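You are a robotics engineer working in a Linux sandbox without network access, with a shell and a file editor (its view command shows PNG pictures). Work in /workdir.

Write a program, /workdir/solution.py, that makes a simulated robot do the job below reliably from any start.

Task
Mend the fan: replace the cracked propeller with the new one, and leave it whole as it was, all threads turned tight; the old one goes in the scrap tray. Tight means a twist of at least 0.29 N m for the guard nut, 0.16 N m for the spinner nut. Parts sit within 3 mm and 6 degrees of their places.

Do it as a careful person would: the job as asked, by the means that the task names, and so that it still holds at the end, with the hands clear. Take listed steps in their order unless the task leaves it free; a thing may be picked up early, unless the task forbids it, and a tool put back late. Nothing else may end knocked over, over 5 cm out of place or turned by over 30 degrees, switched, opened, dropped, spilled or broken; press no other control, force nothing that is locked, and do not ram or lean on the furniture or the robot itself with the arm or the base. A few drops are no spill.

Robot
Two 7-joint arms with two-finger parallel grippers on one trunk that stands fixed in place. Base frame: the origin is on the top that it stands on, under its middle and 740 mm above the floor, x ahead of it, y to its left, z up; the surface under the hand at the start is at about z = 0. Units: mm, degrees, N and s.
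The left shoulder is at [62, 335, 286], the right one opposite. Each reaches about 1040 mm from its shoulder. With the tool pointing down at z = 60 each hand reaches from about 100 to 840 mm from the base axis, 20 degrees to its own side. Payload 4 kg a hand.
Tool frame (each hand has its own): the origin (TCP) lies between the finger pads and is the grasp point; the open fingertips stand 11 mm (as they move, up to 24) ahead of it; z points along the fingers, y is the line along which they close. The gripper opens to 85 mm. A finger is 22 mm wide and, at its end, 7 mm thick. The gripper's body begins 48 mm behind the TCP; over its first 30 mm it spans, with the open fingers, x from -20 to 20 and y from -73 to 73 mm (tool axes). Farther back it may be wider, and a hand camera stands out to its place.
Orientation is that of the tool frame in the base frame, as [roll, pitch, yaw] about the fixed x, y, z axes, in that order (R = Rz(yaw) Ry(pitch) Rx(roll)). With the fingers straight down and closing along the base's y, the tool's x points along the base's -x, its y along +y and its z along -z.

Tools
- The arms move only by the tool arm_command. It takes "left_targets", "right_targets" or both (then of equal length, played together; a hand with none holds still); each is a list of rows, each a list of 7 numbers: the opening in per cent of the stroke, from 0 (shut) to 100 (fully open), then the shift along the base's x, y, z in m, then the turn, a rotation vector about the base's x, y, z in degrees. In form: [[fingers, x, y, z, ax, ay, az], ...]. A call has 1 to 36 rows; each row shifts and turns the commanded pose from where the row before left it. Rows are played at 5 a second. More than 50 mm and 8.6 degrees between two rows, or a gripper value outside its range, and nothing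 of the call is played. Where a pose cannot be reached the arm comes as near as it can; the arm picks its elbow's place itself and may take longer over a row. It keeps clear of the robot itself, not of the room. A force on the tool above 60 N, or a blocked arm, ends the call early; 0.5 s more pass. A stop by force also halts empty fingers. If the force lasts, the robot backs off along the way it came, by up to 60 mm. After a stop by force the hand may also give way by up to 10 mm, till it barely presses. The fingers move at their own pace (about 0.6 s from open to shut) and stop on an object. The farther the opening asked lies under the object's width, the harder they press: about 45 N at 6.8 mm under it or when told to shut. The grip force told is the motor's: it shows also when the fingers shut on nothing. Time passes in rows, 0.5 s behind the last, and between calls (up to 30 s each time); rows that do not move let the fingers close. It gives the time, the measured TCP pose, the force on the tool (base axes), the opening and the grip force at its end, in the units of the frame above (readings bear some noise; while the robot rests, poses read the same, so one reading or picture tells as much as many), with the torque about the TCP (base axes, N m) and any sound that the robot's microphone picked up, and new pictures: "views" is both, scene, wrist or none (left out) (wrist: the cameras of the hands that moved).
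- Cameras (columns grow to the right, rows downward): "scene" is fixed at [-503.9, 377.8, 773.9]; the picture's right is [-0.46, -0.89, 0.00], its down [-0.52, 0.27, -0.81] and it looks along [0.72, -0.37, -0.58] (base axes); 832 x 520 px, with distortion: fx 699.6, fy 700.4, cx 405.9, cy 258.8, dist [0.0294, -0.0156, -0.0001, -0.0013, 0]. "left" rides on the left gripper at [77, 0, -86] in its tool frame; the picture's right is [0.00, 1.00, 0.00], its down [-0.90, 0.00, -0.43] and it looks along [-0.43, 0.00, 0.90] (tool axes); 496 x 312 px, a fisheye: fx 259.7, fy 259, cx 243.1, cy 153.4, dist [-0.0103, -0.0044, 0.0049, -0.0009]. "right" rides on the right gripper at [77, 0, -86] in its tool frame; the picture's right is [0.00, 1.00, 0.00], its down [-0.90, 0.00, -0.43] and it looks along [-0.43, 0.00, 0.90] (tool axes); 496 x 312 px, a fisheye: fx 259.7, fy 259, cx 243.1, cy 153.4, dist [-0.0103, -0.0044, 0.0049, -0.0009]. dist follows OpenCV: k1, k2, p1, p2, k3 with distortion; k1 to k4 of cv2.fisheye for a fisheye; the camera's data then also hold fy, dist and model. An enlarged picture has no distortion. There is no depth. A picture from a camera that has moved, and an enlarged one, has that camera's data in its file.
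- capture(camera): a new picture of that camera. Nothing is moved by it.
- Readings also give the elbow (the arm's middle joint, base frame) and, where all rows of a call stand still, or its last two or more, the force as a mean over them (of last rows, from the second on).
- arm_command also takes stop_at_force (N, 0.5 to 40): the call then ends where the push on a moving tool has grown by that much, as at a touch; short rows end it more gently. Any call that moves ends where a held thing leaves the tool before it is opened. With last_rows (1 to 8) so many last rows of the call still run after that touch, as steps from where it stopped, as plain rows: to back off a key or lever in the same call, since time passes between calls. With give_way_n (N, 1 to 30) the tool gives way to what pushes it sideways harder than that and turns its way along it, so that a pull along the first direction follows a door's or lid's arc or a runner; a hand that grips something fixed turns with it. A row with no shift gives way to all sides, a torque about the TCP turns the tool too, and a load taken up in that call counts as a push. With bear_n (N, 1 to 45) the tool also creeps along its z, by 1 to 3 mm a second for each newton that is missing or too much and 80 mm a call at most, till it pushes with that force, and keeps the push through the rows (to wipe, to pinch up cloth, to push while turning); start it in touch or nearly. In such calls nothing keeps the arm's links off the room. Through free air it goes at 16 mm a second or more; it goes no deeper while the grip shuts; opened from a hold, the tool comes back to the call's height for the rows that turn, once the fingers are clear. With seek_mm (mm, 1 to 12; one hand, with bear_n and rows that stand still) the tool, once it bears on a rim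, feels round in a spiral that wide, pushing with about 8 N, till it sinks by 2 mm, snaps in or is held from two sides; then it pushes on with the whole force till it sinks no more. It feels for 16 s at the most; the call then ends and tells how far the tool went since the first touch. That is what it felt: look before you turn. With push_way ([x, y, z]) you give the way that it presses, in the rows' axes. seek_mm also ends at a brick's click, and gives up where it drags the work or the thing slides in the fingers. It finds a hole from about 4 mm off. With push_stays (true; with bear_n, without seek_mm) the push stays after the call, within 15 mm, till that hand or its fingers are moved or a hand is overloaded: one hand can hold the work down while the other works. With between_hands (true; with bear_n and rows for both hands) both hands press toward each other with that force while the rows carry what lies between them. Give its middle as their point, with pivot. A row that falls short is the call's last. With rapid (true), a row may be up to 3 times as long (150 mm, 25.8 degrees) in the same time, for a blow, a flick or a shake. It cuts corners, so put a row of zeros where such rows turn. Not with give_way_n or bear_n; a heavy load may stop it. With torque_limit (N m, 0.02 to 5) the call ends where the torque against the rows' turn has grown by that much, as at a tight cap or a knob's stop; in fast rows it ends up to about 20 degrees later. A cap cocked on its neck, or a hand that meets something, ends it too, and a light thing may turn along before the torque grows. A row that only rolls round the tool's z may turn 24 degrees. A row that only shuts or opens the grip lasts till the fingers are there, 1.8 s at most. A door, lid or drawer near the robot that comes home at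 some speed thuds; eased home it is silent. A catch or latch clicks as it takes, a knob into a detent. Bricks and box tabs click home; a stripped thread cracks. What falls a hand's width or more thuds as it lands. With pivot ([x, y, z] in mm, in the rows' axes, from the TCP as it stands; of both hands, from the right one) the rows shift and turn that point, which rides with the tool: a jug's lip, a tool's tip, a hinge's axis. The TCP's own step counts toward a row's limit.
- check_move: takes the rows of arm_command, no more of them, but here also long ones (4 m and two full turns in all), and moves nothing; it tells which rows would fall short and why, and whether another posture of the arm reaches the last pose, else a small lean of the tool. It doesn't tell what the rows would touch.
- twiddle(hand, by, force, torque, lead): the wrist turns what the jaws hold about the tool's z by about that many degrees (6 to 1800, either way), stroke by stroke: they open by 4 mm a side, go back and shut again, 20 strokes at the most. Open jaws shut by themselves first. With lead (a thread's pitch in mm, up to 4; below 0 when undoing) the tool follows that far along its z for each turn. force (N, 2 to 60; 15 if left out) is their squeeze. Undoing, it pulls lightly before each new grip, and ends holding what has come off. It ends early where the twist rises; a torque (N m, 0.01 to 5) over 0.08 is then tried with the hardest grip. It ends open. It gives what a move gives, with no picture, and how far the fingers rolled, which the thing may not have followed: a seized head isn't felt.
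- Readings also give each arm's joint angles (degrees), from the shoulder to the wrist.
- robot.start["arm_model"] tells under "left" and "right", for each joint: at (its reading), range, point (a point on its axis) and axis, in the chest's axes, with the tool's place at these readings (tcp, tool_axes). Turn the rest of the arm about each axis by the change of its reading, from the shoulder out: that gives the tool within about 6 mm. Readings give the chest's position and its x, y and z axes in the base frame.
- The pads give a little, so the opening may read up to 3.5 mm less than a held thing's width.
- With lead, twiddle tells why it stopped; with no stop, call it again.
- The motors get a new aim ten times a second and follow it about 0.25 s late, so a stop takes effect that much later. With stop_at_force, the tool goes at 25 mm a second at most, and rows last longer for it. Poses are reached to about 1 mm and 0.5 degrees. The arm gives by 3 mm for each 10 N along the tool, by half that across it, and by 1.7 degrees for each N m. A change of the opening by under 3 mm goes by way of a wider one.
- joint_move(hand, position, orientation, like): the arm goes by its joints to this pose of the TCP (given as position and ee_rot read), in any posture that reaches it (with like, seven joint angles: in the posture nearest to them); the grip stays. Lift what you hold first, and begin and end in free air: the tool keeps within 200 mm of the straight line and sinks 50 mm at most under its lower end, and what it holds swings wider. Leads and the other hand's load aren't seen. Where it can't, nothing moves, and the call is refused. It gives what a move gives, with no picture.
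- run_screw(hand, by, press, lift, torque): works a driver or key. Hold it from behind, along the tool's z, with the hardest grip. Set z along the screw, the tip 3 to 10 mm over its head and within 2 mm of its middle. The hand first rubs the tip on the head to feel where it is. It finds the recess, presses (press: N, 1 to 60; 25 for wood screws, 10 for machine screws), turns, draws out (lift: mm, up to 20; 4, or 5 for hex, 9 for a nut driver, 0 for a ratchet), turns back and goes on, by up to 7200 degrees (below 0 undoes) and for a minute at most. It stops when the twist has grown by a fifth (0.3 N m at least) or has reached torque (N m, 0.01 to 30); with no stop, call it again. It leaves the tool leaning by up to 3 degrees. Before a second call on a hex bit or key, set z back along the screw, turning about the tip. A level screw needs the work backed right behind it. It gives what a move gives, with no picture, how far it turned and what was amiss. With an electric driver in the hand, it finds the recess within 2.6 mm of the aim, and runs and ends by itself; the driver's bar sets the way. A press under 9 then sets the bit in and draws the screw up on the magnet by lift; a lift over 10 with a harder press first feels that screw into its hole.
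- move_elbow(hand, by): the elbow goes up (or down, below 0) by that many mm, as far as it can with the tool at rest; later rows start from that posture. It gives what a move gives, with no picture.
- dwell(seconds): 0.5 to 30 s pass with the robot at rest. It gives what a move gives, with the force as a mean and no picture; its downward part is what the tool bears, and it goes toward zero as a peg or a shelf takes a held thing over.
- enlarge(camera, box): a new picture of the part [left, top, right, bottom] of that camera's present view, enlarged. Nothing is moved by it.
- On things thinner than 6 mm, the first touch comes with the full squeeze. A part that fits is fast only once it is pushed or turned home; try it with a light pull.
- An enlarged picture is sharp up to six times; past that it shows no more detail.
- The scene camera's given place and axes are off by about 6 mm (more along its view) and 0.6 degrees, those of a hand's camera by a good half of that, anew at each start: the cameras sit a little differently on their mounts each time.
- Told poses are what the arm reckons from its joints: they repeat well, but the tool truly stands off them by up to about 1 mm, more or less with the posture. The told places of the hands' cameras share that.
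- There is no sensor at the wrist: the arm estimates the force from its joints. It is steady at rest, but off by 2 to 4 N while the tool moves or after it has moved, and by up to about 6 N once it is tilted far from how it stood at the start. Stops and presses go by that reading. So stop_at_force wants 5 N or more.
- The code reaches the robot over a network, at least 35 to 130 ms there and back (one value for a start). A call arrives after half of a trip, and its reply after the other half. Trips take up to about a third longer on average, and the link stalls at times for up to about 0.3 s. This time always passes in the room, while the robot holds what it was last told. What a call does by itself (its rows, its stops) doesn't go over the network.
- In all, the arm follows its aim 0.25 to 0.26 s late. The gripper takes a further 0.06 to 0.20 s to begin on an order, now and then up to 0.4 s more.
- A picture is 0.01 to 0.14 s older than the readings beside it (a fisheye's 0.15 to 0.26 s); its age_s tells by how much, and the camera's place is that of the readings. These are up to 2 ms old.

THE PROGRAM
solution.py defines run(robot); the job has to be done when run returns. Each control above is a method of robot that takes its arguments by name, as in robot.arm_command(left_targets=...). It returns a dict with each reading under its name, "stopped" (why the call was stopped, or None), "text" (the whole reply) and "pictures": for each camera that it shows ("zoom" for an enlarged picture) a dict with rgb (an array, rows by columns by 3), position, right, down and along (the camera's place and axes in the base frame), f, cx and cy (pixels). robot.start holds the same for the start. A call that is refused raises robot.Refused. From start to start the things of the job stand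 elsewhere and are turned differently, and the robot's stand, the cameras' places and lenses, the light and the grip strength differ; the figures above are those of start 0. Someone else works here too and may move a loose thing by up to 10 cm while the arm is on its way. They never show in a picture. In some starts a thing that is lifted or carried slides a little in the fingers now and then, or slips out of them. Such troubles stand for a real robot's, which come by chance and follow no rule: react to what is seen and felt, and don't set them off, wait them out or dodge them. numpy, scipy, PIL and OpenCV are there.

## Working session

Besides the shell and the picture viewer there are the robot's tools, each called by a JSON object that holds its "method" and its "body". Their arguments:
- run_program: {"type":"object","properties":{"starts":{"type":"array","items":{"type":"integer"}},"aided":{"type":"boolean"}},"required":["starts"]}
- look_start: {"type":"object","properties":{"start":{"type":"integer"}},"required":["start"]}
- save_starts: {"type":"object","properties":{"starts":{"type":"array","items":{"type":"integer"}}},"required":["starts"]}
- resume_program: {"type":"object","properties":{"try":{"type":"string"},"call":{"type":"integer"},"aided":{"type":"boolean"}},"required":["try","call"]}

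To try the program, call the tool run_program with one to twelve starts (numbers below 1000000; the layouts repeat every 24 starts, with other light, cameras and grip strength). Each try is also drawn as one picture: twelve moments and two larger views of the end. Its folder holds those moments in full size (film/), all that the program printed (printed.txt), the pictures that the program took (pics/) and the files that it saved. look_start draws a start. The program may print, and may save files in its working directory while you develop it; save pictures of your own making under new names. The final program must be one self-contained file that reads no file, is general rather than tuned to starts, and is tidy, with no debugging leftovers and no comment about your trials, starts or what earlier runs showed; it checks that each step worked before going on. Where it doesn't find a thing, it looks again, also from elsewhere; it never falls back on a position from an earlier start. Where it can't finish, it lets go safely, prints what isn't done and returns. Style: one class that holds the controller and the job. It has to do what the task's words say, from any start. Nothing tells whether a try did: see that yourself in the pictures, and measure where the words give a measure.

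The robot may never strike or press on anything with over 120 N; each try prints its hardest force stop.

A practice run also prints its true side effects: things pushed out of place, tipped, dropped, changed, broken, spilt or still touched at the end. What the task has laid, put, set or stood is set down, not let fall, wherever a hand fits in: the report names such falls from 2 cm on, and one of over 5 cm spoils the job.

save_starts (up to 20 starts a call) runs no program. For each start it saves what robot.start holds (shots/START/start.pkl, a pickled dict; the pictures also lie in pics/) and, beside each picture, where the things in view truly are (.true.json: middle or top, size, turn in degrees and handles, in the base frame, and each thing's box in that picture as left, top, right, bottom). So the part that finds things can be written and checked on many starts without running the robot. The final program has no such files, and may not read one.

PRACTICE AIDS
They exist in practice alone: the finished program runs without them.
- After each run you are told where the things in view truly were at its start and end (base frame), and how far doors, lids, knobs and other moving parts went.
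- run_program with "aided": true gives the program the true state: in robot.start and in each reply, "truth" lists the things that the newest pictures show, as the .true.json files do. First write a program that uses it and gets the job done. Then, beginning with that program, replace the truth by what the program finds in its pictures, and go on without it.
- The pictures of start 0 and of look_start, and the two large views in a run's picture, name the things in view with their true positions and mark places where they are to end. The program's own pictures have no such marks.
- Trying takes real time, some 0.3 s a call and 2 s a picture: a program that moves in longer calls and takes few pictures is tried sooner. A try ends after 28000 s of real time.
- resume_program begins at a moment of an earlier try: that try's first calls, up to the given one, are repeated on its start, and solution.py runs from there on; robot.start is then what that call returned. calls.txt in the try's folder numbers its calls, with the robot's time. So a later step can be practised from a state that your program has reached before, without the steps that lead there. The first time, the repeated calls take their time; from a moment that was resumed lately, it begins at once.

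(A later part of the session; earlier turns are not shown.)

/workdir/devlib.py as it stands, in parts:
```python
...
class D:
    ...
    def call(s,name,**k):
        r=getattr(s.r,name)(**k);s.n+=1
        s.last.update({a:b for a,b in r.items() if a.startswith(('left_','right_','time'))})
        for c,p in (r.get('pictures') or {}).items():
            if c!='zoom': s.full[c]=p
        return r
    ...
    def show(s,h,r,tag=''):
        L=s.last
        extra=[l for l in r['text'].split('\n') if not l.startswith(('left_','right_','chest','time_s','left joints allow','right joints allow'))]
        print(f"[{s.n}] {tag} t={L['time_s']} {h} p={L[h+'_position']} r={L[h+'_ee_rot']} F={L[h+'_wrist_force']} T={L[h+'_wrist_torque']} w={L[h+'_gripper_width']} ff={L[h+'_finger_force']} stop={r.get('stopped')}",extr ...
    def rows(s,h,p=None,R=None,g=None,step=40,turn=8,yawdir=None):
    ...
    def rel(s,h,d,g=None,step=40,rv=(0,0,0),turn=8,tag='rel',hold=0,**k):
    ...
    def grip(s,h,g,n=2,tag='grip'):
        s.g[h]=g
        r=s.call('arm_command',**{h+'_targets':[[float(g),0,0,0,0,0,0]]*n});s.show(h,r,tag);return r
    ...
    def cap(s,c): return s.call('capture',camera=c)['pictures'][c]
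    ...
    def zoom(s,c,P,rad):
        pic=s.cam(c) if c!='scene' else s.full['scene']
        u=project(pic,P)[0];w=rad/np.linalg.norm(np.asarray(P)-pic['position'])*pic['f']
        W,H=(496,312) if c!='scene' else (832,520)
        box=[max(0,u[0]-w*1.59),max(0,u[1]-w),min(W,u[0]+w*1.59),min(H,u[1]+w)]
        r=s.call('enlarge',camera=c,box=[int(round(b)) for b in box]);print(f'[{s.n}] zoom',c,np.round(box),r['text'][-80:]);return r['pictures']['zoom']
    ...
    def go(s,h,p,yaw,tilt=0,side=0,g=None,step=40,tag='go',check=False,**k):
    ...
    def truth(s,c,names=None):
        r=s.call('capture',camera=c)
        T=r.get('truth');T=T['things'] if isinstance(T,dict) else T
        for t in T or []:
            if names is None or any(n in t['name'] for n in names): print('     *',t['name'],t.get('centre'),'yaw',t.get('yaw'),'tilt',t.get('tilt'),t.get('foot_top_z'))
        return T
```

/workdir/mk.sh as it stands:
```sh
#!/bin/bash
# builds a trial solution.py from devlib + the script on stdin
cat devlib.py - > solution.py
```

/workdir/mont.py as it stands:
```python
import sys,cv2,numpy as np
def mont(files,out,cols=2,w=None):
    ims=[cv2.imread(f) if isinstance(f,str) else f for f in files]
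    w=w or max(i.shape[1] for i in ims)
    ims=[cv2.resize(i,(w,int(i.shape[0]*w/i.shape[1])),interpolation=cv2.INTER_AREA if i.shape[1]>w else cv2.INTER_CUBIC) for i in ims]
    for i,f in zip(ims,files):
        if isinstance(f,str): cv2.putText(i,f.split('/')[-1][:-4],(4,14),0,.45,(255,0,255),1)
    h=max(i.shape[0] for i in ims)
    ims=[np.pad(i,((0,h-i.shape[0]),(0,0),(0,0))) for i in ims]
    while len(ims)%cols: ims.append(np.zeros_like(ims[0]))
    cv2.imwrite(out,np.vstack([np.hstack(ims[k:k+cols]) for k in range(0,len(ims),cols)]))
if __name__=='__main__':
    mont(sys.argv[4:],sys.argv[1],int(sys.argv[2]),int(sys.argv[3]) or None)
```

View /workdir/v/a.png

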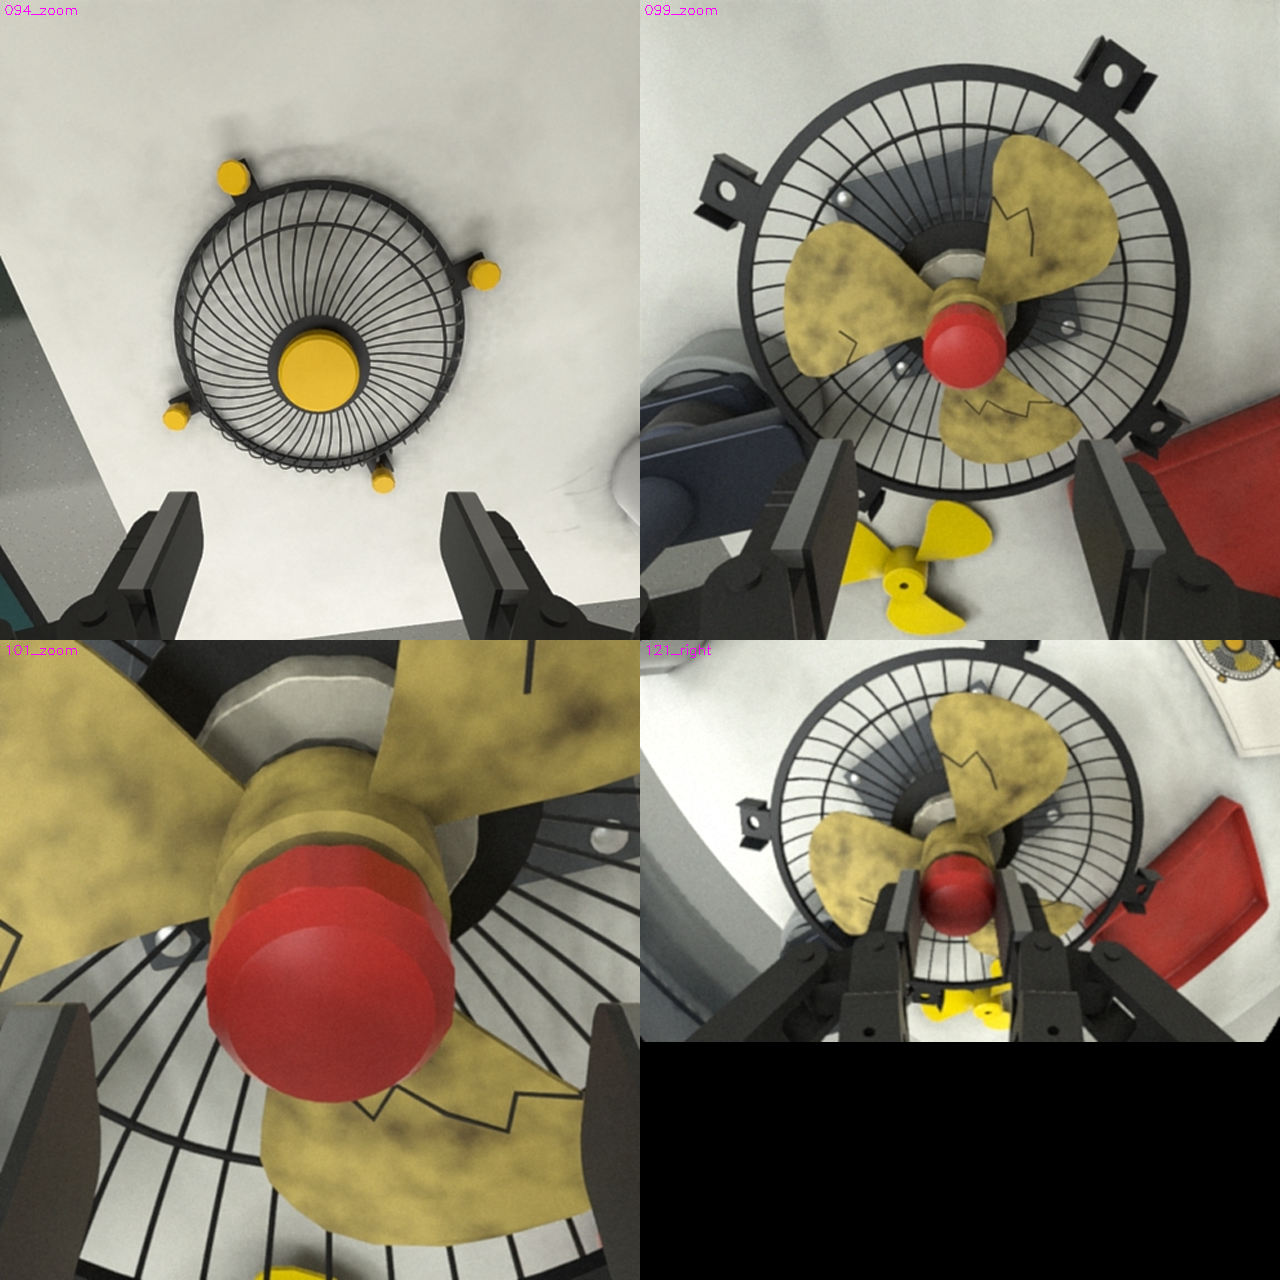

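```bash
cd /workdir; sed -n '100,106p' runs/008_start0/calls.txt; ./mk.sh <<'EOF'
def run(robot):
    d=D(robot);h='right'
    for i in range(12):
        r=d.call('twiddle',hand=h,by=-360,force=30,lead=-1.5);d.show(h,r,'tw')
        d.truth(h,['spinner'])
        if d.last[h+'_finger_force']>3: break
    d.g[h]=0
    d.rel(h,[0,0,15],step=3)
    d.truth(h,['spinner','wash'])
    d.rel(h,[0,0,30],step=10)
    d.zoom(h,[160,50,125],25)
    d.go(h,[290,60,200],75)
    d.go(h,[290,60,40],75)
    d.go(h,[290,60,20],75,stop_at_force=5)
    d.grip(h,50,3)
    d.go(h,[290,60,200],75)
    d.truth(h,['spinner','wash'])
    d.go(h,[160,50,170],75,g=40)
    d.zoom(h,[160,50,125],20)
    d.go(h,[160,50,150],75)
    d.zoom(h,[160,50,125],20)
    d.go(h,[160,50,135],75,stop_at_force=5,g=30)
    d.zoom(h,[160,50,125],20)
EOF
```

```text
100 116.3 s capture
```

```bash
cd /workdir; sed -n '80,90p' runs/008_start0/calls.txt
```

```text
80 98.1 s capture
81 98.2 s enlarge
82 99.1 s arm_command
83 99.2 s enlarge
84 100.7 s arm_command
85 102.1 s arm_command
86 102.1 s capture
87 103.3 s arm_command
88 104.5 s arm_command
89 105.6 s arm_command
90 106.8 s arm_command
```

{"method": "resume_program", "body": {"try": "008_start0", "call": 85, "aided": true}}

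```text
start 0: the program ran to its end; ended at 330 s after 28 calls; force stops 1, the hardest at 69 N; side effects: fa old is still touched; picture: runs/009_start0/film.png
truly, at the start (base frame, mm): lower wire guard middle [160.0, 50.0, 90.0], turned -90.0 degrees; new propeller middle [66.0, -162.0, 13.0], turned 22.0 degrees; domed wire guard middle [160.0, 50.0, 137.0], turned -90.0 degrees; guard nut middle [160.0, 50.0, 79.0], turned -90.0 degrees; spinner nut middle [160.0, 50.0, 135.0], turned -90.0 degrees; rim pin middle [232.0, -22.0, 111.0], turned -90.0 degrees; rim pin middle [232.0, 122.0, 111.0], turned -90.0 degrees; rim pin middle [88.0, 122.0, 111.0], turned -90.0 degrees; rim pin middle [88.0, -22.0, 111.0], turned -90.0 degrees; cracked propeller middle [157.0, 45.0, 107.0], turned -90.0 degrees; scrap top [301.0, -189.0, 4.0], turned -78.0 degrees; leaflet middle [452.0, 170.0, 133.0], turned -78.0 degrees; scrap tray middle [301.0, -189.0, 15.0], turned -78.0 degrees
truly, at the end (base frame, mm): lower wire guard middle [160.0, 50.0, 90.0], turned -90.0 degrees; new propeller middle [66.0, -162.0, 13.0], turned 22.0 degrees; thrust washer middle [160.0, 50.0, 123.0], turned -90.0 degrees; domed wire guard middle [200.0, 571.0, 33.0], turned -29.0 degrees; guard nut middle [160.0, 50.0, 79.0], turned -90.0 degrees; spinner nut middle [241.0, 69.0, 9.0], turned -144.0 degrees; rim pin middle [298.0, 598.0, 14.0], turned -30.0 degrees; rim pin middle [173.0, 669.0, 14.0], turned -29.0 degrees; rim pin middle [101.0, 544.0, 14.0], turned -29.0 degrees; rim pin middle [227.0, 472.0, 14.0], turned -28.0 degrees; cracked propeller middle [157.0, 45.0, 107.0], turned -90.0 degrees; scrap top [301.0, -189.0, 4.0], turned -78.0 degrees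; scrap tray middle [301.0, -189.0, 15.0], turned -78.0 degrees; leaflet middle [452.0, 170.0, 133.0], turned -78.0 degrees
2.4, 17.0, 42.6, 3.0] [257.1, -161.2, 617.1]
[19] go t=323.4 right p=[289.5, 60.7, 81.3] r=[-177.5, -0.9, 76.2] F=[-2.5, -1.8, 1.9] T=[0.42, -0.2, 0.09] w=28.9 ff=44.9 stop=stopped in row 1 (right hand): the force on the tool changed by as much as was asked; the commanded pose now lies on the row's line, as far along as the tool got ['stops so far: 1, the hardest at 69 N', "stopped in row 1 (right hand): the force on the tool changed by as much as was asked; the commanded pose now lies on the row's line, as far along as the tool got"]
     q [42.2, 38.3, -23.2, 102.5, 17.1, 42.5, 2.7] [256.0, -159.9, 617.1]
[20] grip t=324.9 right p=[290.3, 60.7, 82.1] r=[-177.3, -0.9, 76.1] F=[0.6, -2.1, 3.0] T=[0.44, -0.2, 0.09] w=42.8 ff=0.1 stop=None ['stops so far: 1, the hardest at 69 N']
[21] go t=326.2 right p=[289.2, 59.5, 199.2] r=[179.7, 0.0, 74.9] F=[-0.9, -0.2, 1.8] T=[0.04, -0.19, 0.13] w=43.2 ff=0.0 stop=None ['stops so far: 1, the hardest at 69 N']
     q [42.4, 27.8, -25.4, 94.1, 13.5, 61.1, 3.1] [206.9, -204.0, 659.0]
     * thrust washer [160.0, 50.0, 123.0] yaw -90.0 tilt 0 [120.0, 125.0]
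     * spinner nut [241.0, 69.0, 9.0] yaw -144.0 tilt 180 [0.0, 19.0]
[23] go t=327.6 right p=[159.4, 49.5, 169.7] r=[180.0, 0.0, 75.2] F=[-1.9, -1.4, 0.6] T=[0.34, -0.25, -0.01] w=34.1 ff=0.1 stop=None ['stops so far: 1, the hardest at 69 N']
     q [55.0, 23.6, -27.2, 107.9, 13.5, 51.8, -13.4] [159.9, -198.1, 673.0]
[24] zoom right [189. 141. 298. 210.] 4.41 times; it has an f, cx and cy of its own
[25] go t=328.5 right p=[159.8, 50.6, 150.1] r=[-179.9, 0.1, 74.8] F=[-1.6, -0.4, 1.6] T=[0.2, -0.2, 0.23] w=34.1 ff=0.0 stop=None ['stops so far: 1, the hardest at 69 N']
     q [55.7, 25.6, -26.3, 109.2, 14.6, 48.6, -14.8] [166.1, -186.0, 667.0]
[26] zoom right [183. 158. 305. 235.] 3.85 times; it has an f, cx and cy of its own
[27] go t=329.8 right p=[160.6, 50.5, 143.0] r=[-179.9, 0.1, 74.8] F=[-1.7, 0.1, 1.2] T=[0.01, -0.24, 0.13] w=25.2 ff=0.2 stop=stopped in row 1 (right hand): the force on the tool changed by as much as was asked; the commanded pose now lies on the row's line, as far along as the tool got ['stops so far: 1, the hardest at 69 N', "stopped in row 1 (right hand): the force on the tool changed by as much as was asked; the commanded pose now lies on the row's line, as far along as the tool got"]
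     q [55.9, 26.3, -26.0, 109.8, 15.1, 47.4, -15.1] [168.0, -181.0, 664.0]
[28] zoom right [179. 165. 306. 245.] 3.65 times; it has an f, cx and cy of its own
```

```bash
cd /workdir; grep -v "^     q" runs/009_start0/printed.txt | head -32 | cut -c1-520;  python3 mont.py v/a.png 2 640 runs/009_start0/pics/*zoom.png
```

```text
[1] tw t=129.6 right p=[159.8, 48.9, 153.6] r=[-179.9, 0.1, -105.2] F=[-1.8, -0.1, 0.9] T=[0.1, -0.28, -0.01] w=43.2 ff=0.1 stop=None ['fingers rolled: -360.0', 'strokes: 3']
     * spinner nut [160.0, 50.0, 136.0] yaw -86.0 tilt 0 [126.0, 145.0]
[3] tw t=166.6 right p=[160.3, 49.2, 154.9] r=[179.3, 0.3, -105.2] F=[-1.1, -1.5, 0.5] T=[0.28, 0.0, 0.09] w=42.0 ff=0.1 stop=None ['fingers rolled: -360.0', 'strokes: 3']
     * spinner nut [160.0, 50.0, 137.0] yaw -84.0 tilt 0 [127.0, 146.0]
[5] tw t=203.3 right p=[160.1, 48.5, 156.8] r=[179.1, 0.0, -105.2] F=[-0.3, -0.5, 0.2] T=[0.26, -0.07, 0.03] w=42.0 ff=0.0 stop=None ['fingers rolled: -360.0', 'strokes: 3']
     * spinner nut [160.0, 50.0, 138.0] yaw -83.0 tilt 0 [128.0, 147.0]
[7] tw t=240.3 right p=[160.1, 49.1, 159.1] r=[179.2, -0.3, -105.0] F=[-1.8, -0.5, 0.1] T=[0.17, -0.26, 0.12] w=42.0 ff=0.0 stop=None ['fingers rolled: -360.0', 'strokes: 3']
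     * spinner nut [160.0, 50.0, 139.0] yaw -83.0 tilt 0 [129.0, 148.0]
[9] tw t=277.4 right p=[160.3, 49.3, 161.5] r=[179.2, -0.6, -105.0] F=[-0.8, -0.6, 0.8] T=[0.26, -0.09, 0.11] w=42.0 ff=0.0 stop=None ['fingers rolled: -360.0', 'strokes: 3']
     * spinner nut [160.0, 50.0, 140.0] yaw -84.0 tilt 0 [130.0, 149.0]
[11] tw t=312.2 right p=[160.0, 49.2, 168.2] r=[179.7, -0.7, -105.4] F=[-1.5, -0.7, 1.0] T=[0.28, -0.29, 0.09] w=28.9 ff=44.7 stop=it has come off its thread and is still held ['fingers rolled: -360.0', 'strokes: 3', 'stopped: it has come off its thread and is still held']
     * spinner nut [160.0, 50.0, 146.0] yaw -84.0 tilt 1 [136.0, 155.0]
[13] rel t=313.9 right p=[159.7, 48.7, 183.6] r=[179.6, -0.7, -105.5] F=[-1.7, -1.7, 0.8] T=[0.29, -0.21, 0.17] w=28.9 ff=44.1 stop=None []
     * thrust washer [160.0, 50.0, 123.0] yaw -90.0 tilt 0 [120.0, 125.0]
     * spinner nut [160.0, 50.0, 161.0] yaw -84.0 tilt 1 [152.0, 171.0]
[15] rel t=315.1 right p=[160.3, 48.7, 213.3] r=[179.7, -0.6, -105.4] F=[-1.5, -1.4, 0.6] T=[0.2, -0.31, 0.28] w=28.9 ff=44.9 stop=None []
[16] zoom right [189. 115. 297. 183.] 4.49 times; it has an f, cx and cy of its own
[17] go t=320.4 right p=[289.2, 61.3, 199.1] r=[-179.9, -0.1, 75.1] F=[-1.2, -1.0, 0.2] T=[0.11, -0.18, 0.05] w=28.9 ff=45.1 stop=None []
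[18] go t=322.2 right p=[289.6, 60.7, 81.2] r=[-177.3, -0.9, 76.3] F=[-0.9, -2.9, 4.0] T=[0.43, -0.04, 0.34] w=28.9 ff=44.7 stop=stopped in row 4 (right hand): the force on the tool passed its limit at 69 N (the readings are from after the stop); the commanded pose is now the measured one ['stops so far: 1, the hardest at 69 N', 'stopped in row 4 (right hand): the force on the tool passed its limit at 69 N (the readings are from after the stop); the commanded pose is now the measured one']
[19] go t=323.4 right p=[289.5, 60.7, 81.3] r=[-177.5, -0.9, 76.2] F=[-2.5, -1.8, 1.9] T=[0.42, -0.2, 0.09] w=28.9 ff=44.9 stop=stopped in row 1 (right hand): the force on the tool changed by as much as was asked; the commanded pose now lies on the row's line, as far along as the tool got ['stops so far: 1, the hardest at 69 N', "stopped in row 1 (right hand): the force on the tool changed by as much as was asked; the commanded pose now lies on the row's line, as far along as the tool got"]
[20] grip t=324.9 right p=[290.3, 60.7, 82.1] r=[-177.3, -0.9, 76.1] F=[0.6, -2.1, 3.0] T=[0.44, -0.2, 0.09] w=42.8 ff=0.1 stop=None ['stops so far: 1, the hardest at 69 N']
[21] go t=326.2 right p=[289.2, 59.5, 199.2] r=[179.7, 0.0, 74.9] F=[-0.9, -0.2, 1.8] T=[0.04, -0.19, 0.13] w=43.2 ff=0.0 stop=None ['stops so far: 1, the hardest at 69 N']
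     * thrust washer [160.0, 50.0, 123.0] yaw -90.0 tilt 0 [120.0, 125.0]
     * spinner nut [241.0, 69.0, 9.0] yaw -144.0 tilt 180 [0.0, 19.0]
[23] go t=327.6 right p=[159.4, 49.5, 169.7] r=[180.0, 0.0, 75.2] F=[-1.9, -1.4, 0.6] T=[0.34, -0.25, -0.01] w=34.1 ff=0.1 stop=None ['stops so far: 1, the hardest at 69 N']
[24] zoom right [189. 141. 298. 210.] 4.41 times; it has an f, cx and cy of its own
[25] go t=328.5 right p=[159.8, 50.6, 150.1] r=[-179.9, 0.1, 74.8] F=[-1.6, -0.4, 1.6] T=[0.2, -0.2, 0.23] w=34.1 ff=0.0 stop=None ['stops so far: 1, the hardest at 69 N']
[26] zoom right [183. 158. 305. 235.] 3.85 times; it has an f, cx and cy of its own
[27] go t=329.8 right p=[160.6, 50.5, 143.0] r=[-179.9, 0.1, 74.8] F=[-1.7, 0.1, 1.2] T=[0.01, -0.24, 0.13] w=25.2 ff=0.2 stop=stopped in row 1 (right hand): the force on the tool changed by as much as was asked; the commanded pose now lies on the row's line, as far along as the tool got ['stops so far: 1, the hardest at 69 N', "stopped in row 1 (right hand): the force on the tool changed by as much as was asked; the commanded pose now lies on the row's line, as far along as the tool got"]
[28] zoom right [179. 165. 306. 245.] 3.65 times; it has an f, cx and cy of its own
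```

View /workdir/v/a.png

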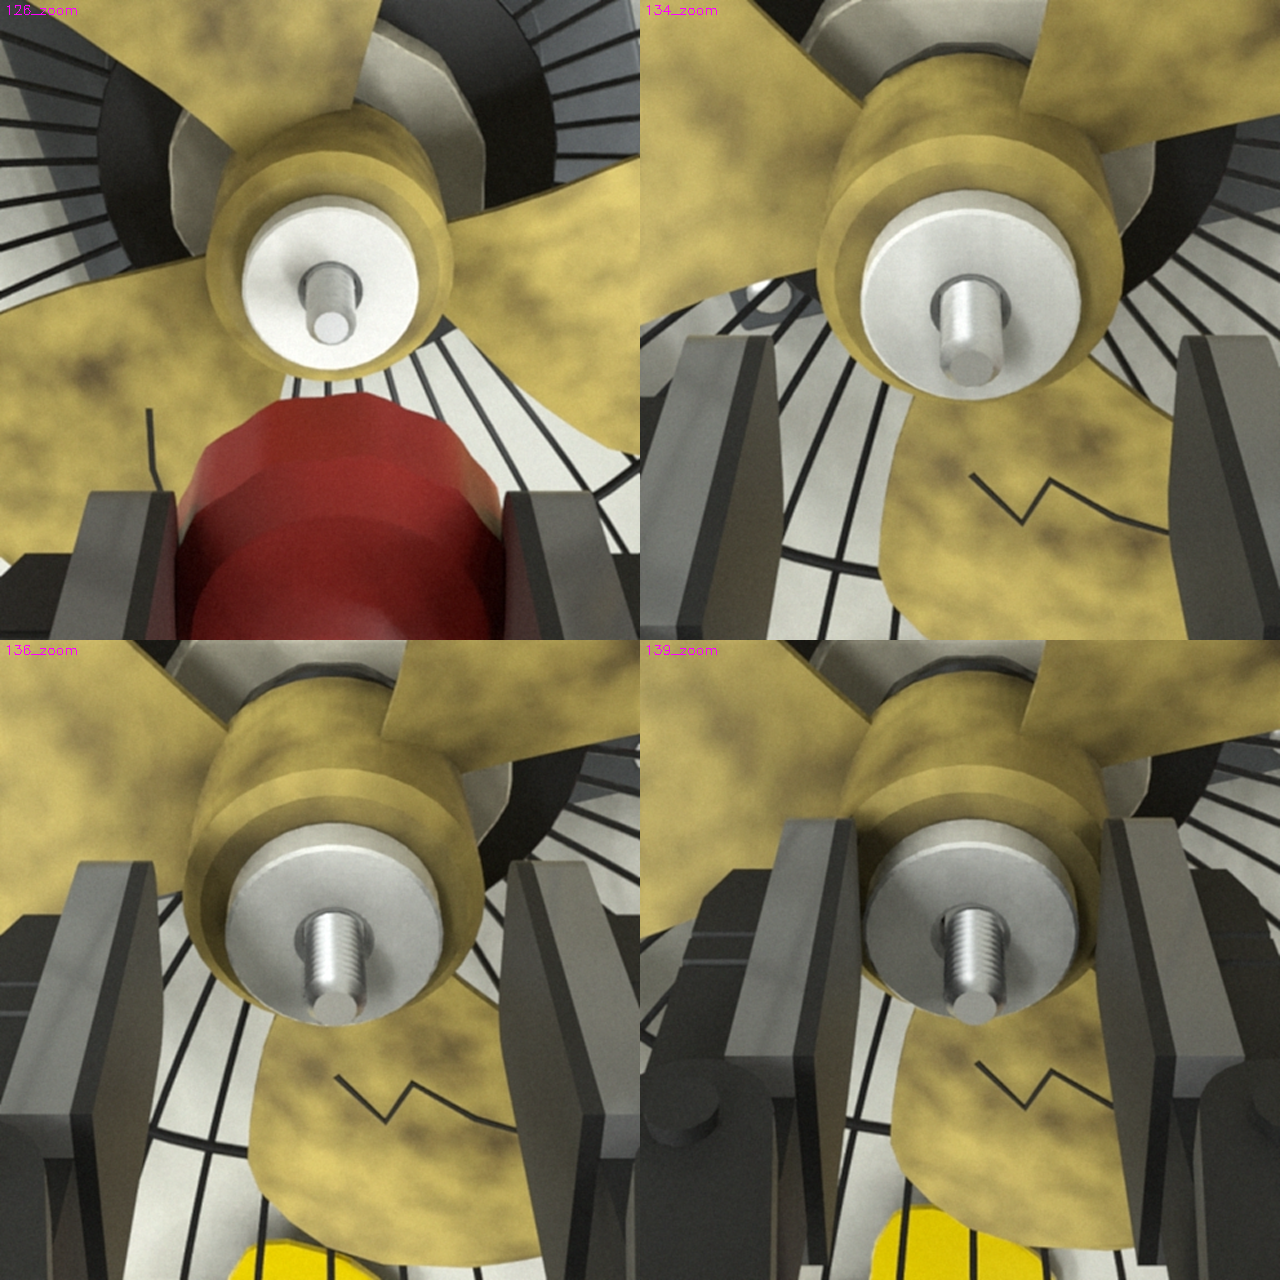

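```bash
cd /workdir; tail -2 runs/009_start0/calls.txt; sed -i "s/extra=\[l for l in r\['text'\].split('\\\\n') if not l.startswith(('left_'/extra=[l for l in r['text'].split('\\\\n') if not l.startswith(('stop','left_'/; s/stop={r.get('stopped')}/stop={str(r.get('stopped'))[:110]}/" devlib.py; grep -n "extra" devlib.py | cut -c1-200; ./mk.sh <<'EOF'
def run(robot):
    d=D(robot);h='right'
    d.go(h,[160,50,144.3],75,g=36)
    d.grip(h,0,3)
    d.zoom(h,[160,50,125],20)
    for i in range(3): d.rel(h,[0,0,2],hold=2)
    d.rel(h,[0,0,25],step=5)
    d.truth(h,['wash'])
    d.zoom(h,[160,50,135],25)
    d.go(h,[330,-10,180],0)
    d.go(h,[330,-10,50],0)
    d.go(h,[330,-10,15],0,stop_at_force=5)
    d.grip(h,40,3)
    d.go(h,[330,-10,90],0)
    d.truth(h,['wash'])
    d.zoom(h,[330,-10,3],25)
    d.go(h,[330,-10,180],0)
    d.go(h,[160,50,180],90,g=45)
    d.zoom(h,[160,50,115],20)
    d.go(h,[160,50,145],90,g=45)
    d.go(h,[160,50,115],90,stop_at_force=5)
    d.cap(h)
    d.rel(h,[0,0,3])
    d.grip(h,0,3)
    d.zoom(h,[160,50,115],30)
    for i in range(2): d.rel(h,[0,0,0],rv=[0,0,5],hold=2)
    d.truth(h,['prop'])
    for i in range(2): d.rel(h,[0,0,0],rv=[0,0,-5],hold=2)
    for i in range(8): d.rel(h,[0,0,2],hold=2)
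    d.rel(h,[0,0,45],step=5)
    d.truth(h,['prop'])
    d.go(h,[301,-189,190],90)
    d.go(h,[301,-189,60],90)
    d.go(h,[301,-189,20],90,stop_at_force=5)
    d.grip(h,50,3)
    d.go(h,[301,-189,180],90)
    d.truth(h,['prop'])
    d.go(h,[160,50,180],75)
    d.zoom(h,[160,50,105],30)
    d.go(h,[140,0,150],75)
    d.zoom(h,[160,50,105],30)
    d.go(h,[160,50,170],-15)
    d.zoom(h,[160,50,105],30)
    d.go(h,[160,50,170],165)
    d.zoom(h,[160,50,105],30)
    d.go(h,[160,50,220],75)
    d.go(h,[130,-110,180],30)
    d.zoom(h,[66,-162,26],22)
    d.zoom(h,[66,-162,26],80)
EOF
```

```text
112 329.8 s arm_command
113 329.9 s enlarge
35:        extra=[l for l in r['text'].split('\n') if not l.startswith(('stop','left_','right_','chest','time_s','left joints allow','right joints allow'))]
36:        print(f"[{s.n}] {tag} t={L['time_s']} {h} p={L[h+'_position']} r={L[h+'_ee_rot']} F={L[h+'_wrist_force']} T={L[h+'_wrist_torque']} w={L[h+'_gripper_width']} ff={L[h+'_finger_force']} stop={
```

{"method": "resume_program", "body": {"try": "009_start0", "call": 110, "aided": true}}

```text
start 0: the program ran to its end; ended at 397 s after 58 calls; force stops 1, the hardest at 69 N; side effects: none; picture: runs/010_start0/film.png
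truly, at the start (base frame, mm): lower wire guard middle [160.0, 50.0, 90.0], turned -90.0 degrees; new propeller middle [66.0, -162.0, 13.0], turned 22.0 degrees; domed wire guard middle [160.0, 50.0, 137.0], turned -90.0 degrees; guard nut middle [160.0, 50.0, 79.0], turned -90.0 degrees; spinner nut middle [160.0, 50.0, 135.0], turned -90.0 degrees; rim pin middle [232.0, -22.0, 111.0], turned -90.0 degrees; rim pin middle [232.0, 122.0, 111.0], turned -90.0 degrees; rim pin middle [88.0, 122.0, 111.0], turned -90.0 degrees; rim pin middle [88.0, -22.0, 111.0], turned -90.0 degrees; cracked propeller middle [157.0, 45.0, 107.0], turned -90.0 degrees; scrap top [301.0, -189.0, 4.0], turned -78.0 degrees; leaflet middle [452.0, 170.0, 133.0], turned -78.0 degrees; scrap tray middle [301.0, -189.0, 15.0], turned -78.0 degrees
truly, at the end (base frame, mm): lower wire guard middle [160.0, 50.0, 90.0], turned -90.0 degrees; new propeller middle [66.0, -162.0, 13.0], turned 22.0 degrees; thrust washer middle [330.0, -9.0, 3.0], turned -166.0 degrees; domed wire guard middle [200.0, 571.0, 33.0], turned -29.0 degrees; guard nut middle [160.0, 50.0, 79.0], turned -90.0 degrees; spinner nut middle [241.0, 69.0, 9.0], turned -144.0 degrees; rim pin middle [298.0, 598.0, 14.0], turned -30.0 degrees; rim pin middle [173.0, 669.0, 14.0], turned -29.0 degrees; rim pin middle [101.0, 544.0, 14.0], turned -29.0 degrees; rim pin middle [227.0, 472.0, 14.0], turned -28.0 degrees; cracked propeller middle [299.0, -194.0, 17.0], turned -89.0 degrees; scrap top [301.0, -189.0, 4.0], turned -78.0 degrees; scrap tray middle [301.0, -189.0, 15.0], turned -78.0 degrees; leaflet middle [452.0, 170.0, 133.0], turned -78.0 degrees
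6] T=[-0.1, -0.13, 0.12] w=32.0 ff=45.3 stop=stopped in row 1 (right hand): the force on the tool changed by as much as was asked; the commanded pose now l []
     q [21.6, 28.6, -11.2, 136.5, 19.3, 16.3, 40.2] [248.0, -261.2, 656.0]
[44] grip t=377.5 right p=[301.0, -188.8, 45.0] r=[-179.9, 0.1, 90.3] F=[-1.0, 0.7, 0.9] T=[-0.14, -0.15, 0.14] w=42.8 ff=0.1 stop=None []
[45] go t=378.8 right p=[300.4, -188.5, 180.7] r=[179.9, -0.3, 89.9] F=[0.4, -0.2, 2.2] T=[0.12, 0.01, 0.02] w=42.8 ff=0.1 stop=None []
     q [7.9, 7.7, -24.4, 125.8, 4.1, 47.0, 55.0] [113.9, -328.0, 703.0]
     * new propeller [66.0, -162.0, 13.0] yaw 22.0 tilt 0 [0.0, 26.0]
     * cracked propeller [299.0, -194.0, 17.0] yaw -89.0 tilt 0 [4.0, 30.0]
[47] go t=381.6 right p=[161.2, 49.2, 180.9] r=[-180.0, 0.0, 75.1] F=[-0.6, -0.5, 1.2] T=[0.25, -0.05, 0.12] w=42.8 ff=0.0 stop=None []
     q [52.8, 22.9, -29.7, 106.8, 13.8, 53.8, -13.7] [162.0, -206.0, 675.0]
[48] zoom right [172. 109. 310. 196.] 3.47 times; it has an f, cx and cy of its own
[49] go t=383.4 right p=[139.4, 0.7, 148.3] r=[-180.0, 0.0, 75.1] F=[-1.6, -0.5, 0.9] T=[0.07, -0.21, 0.0] w=42.8 ff=0.1 stop=None []
     q [52.9, 20.3, -29.7, 118.8, 14.3, 44.3, -16.2] [151.0, -220.0, 682.1]
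[50] zoom right [163.  27. 352. 145.] 2.27 times; it has an f, cx and cy of its own
[51] go t=386.4 right p=[159.8, 50.3, 170.2] r=[-179.9, 0.2, -15.5] F=[-1.3, -1.2, 0.2] T=[0.22, -0.17, 0.13] w=42.8 ff=0.0 stop=None []
     q [69.5, 21.1, -7.2, 108.4, 3.2, 50.5, -93.8] [118.1, -190.1, 679.1]
[52] zoom right [171. 114. 317. 206.] 3.26 times; it has an f, cx and cy of its own
[53] go t=391.7 right p=[159.9, 49.8, 170.4] r=[179.8, 0.0, 165.4] F=[-1.1, -1.3, 1.1] T=[0.27, -0.19, -0.02] w=42.8 ff=0.1 stop=None []
     q [38.4, 30.6, -52.9, 107.4, 29.2, 56.4, 61.3] [229.9, -206.0, 650.9]
[54] zoom right [170. 115. 316. 206.] 3.26 times; it has an f, cx and cy of its own
[55] go t=394.8 right p=[159.8, 50.1, 218.9] r=[-179.9, 0.0, 74.8] F=[-1.5, -1.1, 1.3] T=[0.23, -0.28, 0.02] w=42.8 ff=0.0 stop=None []
     q [51.3, 20.0, -31.5, 102.9, 11.8, 60.4, -12.4] [153.0, -223.9, 682.1]
[56] go t=396.5 right p=[129.4, -110.3, 180.0] r=[-179.9, -0.4, 30.2] F=[-1.1, -0.3, 1.6] T=[0.16, -0.02, 0.03] w=42.8 ff=0.1 stop=None []
     q [47.0, 0.9, -25.4, 132.9, 0.8, 45.9, -42.8] [67.0, -330.9, 706.9]
[57] zoom right [223. 170. 287. 210.] 7.12 times; it has an f, cx and cy of its own
[58] zoom right [140. 118. 370. 262.] 1.87 times; it has an f, cx and cy of its own
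```

```bash
cd /workdir; grep -v "^     q" runs/010_start0/printed.txt | head -50 | cut -c1-200;  python3 mont.py v/a.png 4 480 runs/010_start0/pics/*zoom.png
```

```text
[1] go t=329.8 right p=[161.1, 50.0, 144.5] r=[-179.9, 0.1, 75.2] F=[-1.4, 0.4, 0.7] T=[0.03, -0.17, 0.14] w=31.2 ff=0.0 stop=None []
[2] grip t=331.3 right p=[160.5, 50.2, 144.4] r=[-179.8, 0.1, 75.2] F=[-3.8, 1.0, 0.9] T=[-0.03, -0.22, 0.14] w=22.0 ff=44.7 stop=None []
[3] zoom right [179. 163. 306. 242.] 3.67 times; it has an f, cx and cy of its own
[4] rel t=332.6 right p=[160.6, 50.2, 146.2] r=[-179.7, 0.1, 75.2] F=[-4.4, 1.8, -0.4] T=[0.03, -0.22, 0.25] w=22.0 ff=45.2 stop=None []
[5] rel t=333.7 right p=[160.5, 50.3, 147.8] r=[-179.7, 0.1, 75.2] F=[-4.2, 1.6, -1.0] T=[0.15, -0.28, 0.13] w=22.0 ff=44.8 stop=None []
[6] rel t=334.9 right p=[160.8, 50.1, 150.4] r=[-179.7, 0.1, 75.2] F=[-4.6, 1.9, -0.2] T=[0.03, -0.35, 0.16] w=22.0 ff=45.2 stop=None []
[7] rel t=336.6 right p=[161.2, 49.7, 175.2] r=[-179.9, 0.1, 75.2] F=[-1.9, -0.2, 0.8] T=[0.19, -0.2, 0.07] w=22.0 ff=44.9 stop=None []
     * thrust washer [161.0, 49.0, 153.0] yaw -91.0 tilt 0 [151.0, 156.0]
[9] zoom right [171. 136. 311. 224.] 3.36 times; it has an f, cx and cy of its own
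[10] go t=339.3 right p=[330.6, -10.3, 180.1] r=[180.0, 0.1, -0.3] F=[-1.0, 0.1, 0.4] T=[-0.06, -0.05, 0.03] w=22.0 ff=45.0 stop=None []
[11] go t=340.6 right p=[328.8, -9.5, 50.2] r=[-180.0, 0.0, -0.1] F=[-1.3, -0.3, 1.0] T=[0.04, -0.12, 0.15] w=22.0 ff=44.9 stop=None []
[12] go t=342.6 right p=[330.3, -9.9, 24.3] r=[-180.0, 0.0, -0.1] F=[-0.7, 0.2, 2.0] T=[0.08, -0.22, 0.23] w=22.0 ff=44.7 stop=stopped in row 1 (right hand): the force on the tool changed by as much a
[13] grip t=344.0 right p=[330.3, -9.9, 24.3] r=[180.0, 0.0, 0.4] F=[-0.5, 0.3, 1.7] T=[0.0, -0.15, 0.26] w=34.5 ff=0.2 stop=None []
[14] go t=345.1 right p=[329.7, -10.5, 90.5] r=[179.9, 0.1, -0.1] F=[-1.5, 0.1, 0.6] T=[0.05, -0.23, 0.05] w=34.5 ff=0.1 stop=None []
     * thrust washer [330.0, -9.0, 3.0] yaw -166.0 tilt 0 [0.0, 5.0]
[16] zoom right [188. 112. 297. 180.] 4.44 times; it has an f, cx and cy of its own
[17] go t=346.6 right p=[330.1, -9.7, 179.8] r=[-179.9, -0.1, -0.1] F=[-1.9, -0.5, 0.0] T=[0.23, -0.19, 0.0] w=34.5 ff=0.0 stop=None []
[18] go t=349.5 right p=[159.3, 50.9, 179.7] r=[179.7, -0.3, 90.2] F=[-1.6, -1.1, 0.4] T=[0.33, -0.18, 0.09] w=38.4 ff=0.0 stop=None []
[19] zoom right [195. 132. 292. 193.] 5.01 times; it has an f, cx and cy of its own
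[20] go t=350.4 right p=[160.2, 50.0, 145.0] r=[-180.0, 0.3, 90.1] F=[-0.7, -1.0, 1.8] T=[0.31, -0.08, 0.04] w=38.4 ff=0.1 stop=None []
[21] go t=351.9 right p=[159.5, 49.5, 132.0] r=[-179.9, 0.2, 90.1] F=[-1.5, -1.7, 1.6] T=[0.38, -0.22, 0.25] w=38.4 ff=0.4 stop=stopped in row 1 (right hand): the force on the tool changed by as much 
[23] rel t=352.8 right p=[159.6, 49.7, 135.2] r=[180.0, 0.1, 90.1] F=[-2.1, -1.3, 0.9] T=[0.13, -0.29, 0.16] w=38.4 ff=0.0 stop=None []
[24] grip t=354.3 right p=[159.6, 49.7, 135.0] r=[180.0, 0.1, 89.6] F=[-1.8, -0.9, 0.4] T=[0.14, -0.14, 0.08] w=32.0 ff=45.1 stop=None []
[25] zoom right [149. 141. 339. 260.] 2.33 times; it has an f, cx and cy of its own
[26] rel t=355.6 right p=[159.9, 49.5, 135.1] r=[180.0, 0.1, 94.8] F=[-2.2, -0.8, 1.1] T=[0.08, -0.34, 0.12] w=32.0 ff=44.2 stop=None []
[27] rel t=356.8 right p=[159.9, 49.6, 135.0] r=[-180.0, 0.1, 99.8] F=[-1.2, -1.7, 0.0] T=[0.34, 0.08, 0.02] w=32.0 ff=44.5 stop=None []
     * new propeller [66.0, -162.0, 13.0] yaw 22.0 tilt 0 [0.0, 26.0]
     * cracked propeller [159.0, 45.0, 107.0] yaw -80.0 tilt 0 [94.0, 120.0]
[29] rel t=358.0 right p=[159.9, 49.6, 135.0] r=[-180.0, 0.1, 94.7] F=[-0.8, -0.5, 0.8] T=[0.07, -0.11, 0.15] w=32.0 ff=44.2 stop=None []
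[30] rel t=359.2 right p=[159.8, 49.5, 135.0] r=[-180.0, 0.1, 89.8] F=[-1.5, -0.6, 1.1] T=[0.01, -0.19, 0.23] w=32.0 ff=44.3 stop=None []
[31] rel t=360.3 right p=[159.9, 49.5, 136.8] r=[-180.0, 0.1, 89.8] F=[-1.5, -1.2, 0.7] T=[0.16, -0.26, 0.11] w=32.0 ff=44.6 stop=None []
[32] rel t=361.5 right p=[159.9, 49.6, 138.6] r=[-180.0, 0.1, 89.8] F=[-1.1, -0.8, 1.4] T=[-0.01, -0.09, -0.03] w=32.0 ff=44.2 stop=None []
[33] rel t=362.7 right p=[159.9, 49.6, 140.8] r=[-180.0, 0.1, 89.8] F=[-1.6, -0.4, 1.8] T=[0.01, -0.32, 0.04] w=32.0 ff=44.9 stop=None []
[34] rel t=363.9 right p=[159.9, 49.5, 142.5] r=[-180.0, 0.1, 89.8] F=[-1.6, -0.3, 0.9] T=[0.07, -0.14, 0.12] w=32.0 ff=44.7 stop=None []
[35] rel t=365.0 right p=[159.6, 49.5, 144.8] r=[-180.0, 0.1, 89.8] F=[-1.5, 0.4, 1.3] T=[-0.14, -0.16, 0.13] w=32.0 ff=44.7 stop=None []
[36] rel t=366.2 right p=[159.7, 49.6, 146.6] r=[-180.0, 0.1, 89.8] F=[-1.7, 0.1, 1.0] T=[-0.06, -0.25, -0.02] w=32.0 ff=44.9 stop=None []
[37] rel t=367.3 right p=[159.8, 49.4, 148.4] r=[-180.0, 0.1, 89.8] F=[-1.2, 0.9, 0.2] T=[-0.07, -0.2, -0.06] w=32.0 ff=44.6 stop=None []
[38] rel t=368.5 right p=[159.9, 49.8, 150.8] r=[-179.9, 0.2, 89.8] F=[-1.4, -0.7, 1.1] T=[-0.01, -0.11, 0.01] w=32.0 ff=45.2 stop=None []
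[39] rel t=371.0 right p=[159.8, 49.6, 196.1] r=[-180.0, 0.1, 89.7] F=[-1.6, -0.8, -0.2] T=[0.26, -0.18, 0.1] w=32.0 ff=44.7 stop=None []
     * new propeller [66.0, -162.0, 13.0] yaw 22.0 tilt 0 [0.0, 26.0]
     * cracked propeller [158.0, 45.0, 168.0] yaw -90.0 tilt 0 [155.0, 181.0]
[41] go t=373.2 right p=[301.7, -189.5, 190.1] r=[-179.9, 0.0, 89.7] F=[-2.0, 0.1, 0.0] T=[0.07, -0.24, 0.07] w=32.0 ff=45.0 stop=None []
[42] go t=374.6 right p=[300.3, -188.4, 59.7] r=[-179.9, 0.0, 90.3] F=[-1.1, -1.2, 1.2] T=[0.39, -0.31, 0.14] w=32.0 ff=45.3 stop=None []
[43] go t=376.1 right p=[300.5, -188.6, 45.0] r=[-179.9, 0.1, 90.3] F=[-1.5, 0.6, 2.6] T=[-0.1, -0.13, 0.12] w=32.0 ff=45.3 stop=stopped in row 1 (right hand): the force on the tool changed by as much
[44] grip t=377.5 right p=[301.0, -188.8, 45.0] r=[-179.9, 0.1, 90.3] F=[-1.0, 0.7, 0.9] T=[-0.14, -0.15, 0.14] w=42.8 ff=0.1 stop=None []
[45] go t=378.8 right p=[300.4, -188.5, 180.7] r=[179.9, -0.3, 89.9] F=[0.4, -0.2, 2.2] T=[0.12, 0.01, 0.02] w=42.8 ff=0.1 stop=None []
     * new propeller [66.0, -162.0, 13.0] yaw 22.0 tilt 0 [0.0, 26.0]
     * cracked propeller [299.0, -194.0, 17.0] yaw -89.0 tilt 0 [4.0, 30.0]
[47] go t=381.6 right p=[161.2, 49.2, 180.9] r=[-180.0, 0.0, 75.1] F=[-0.6, -0.5, 1.2] T=[0.25, -0.05, 0.12] w=42.8 ff=0.0 stop=None []
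[48] zoom right [172. 109. 310. 196.] 3.47 times; it has an f, cx and cy of its own
```

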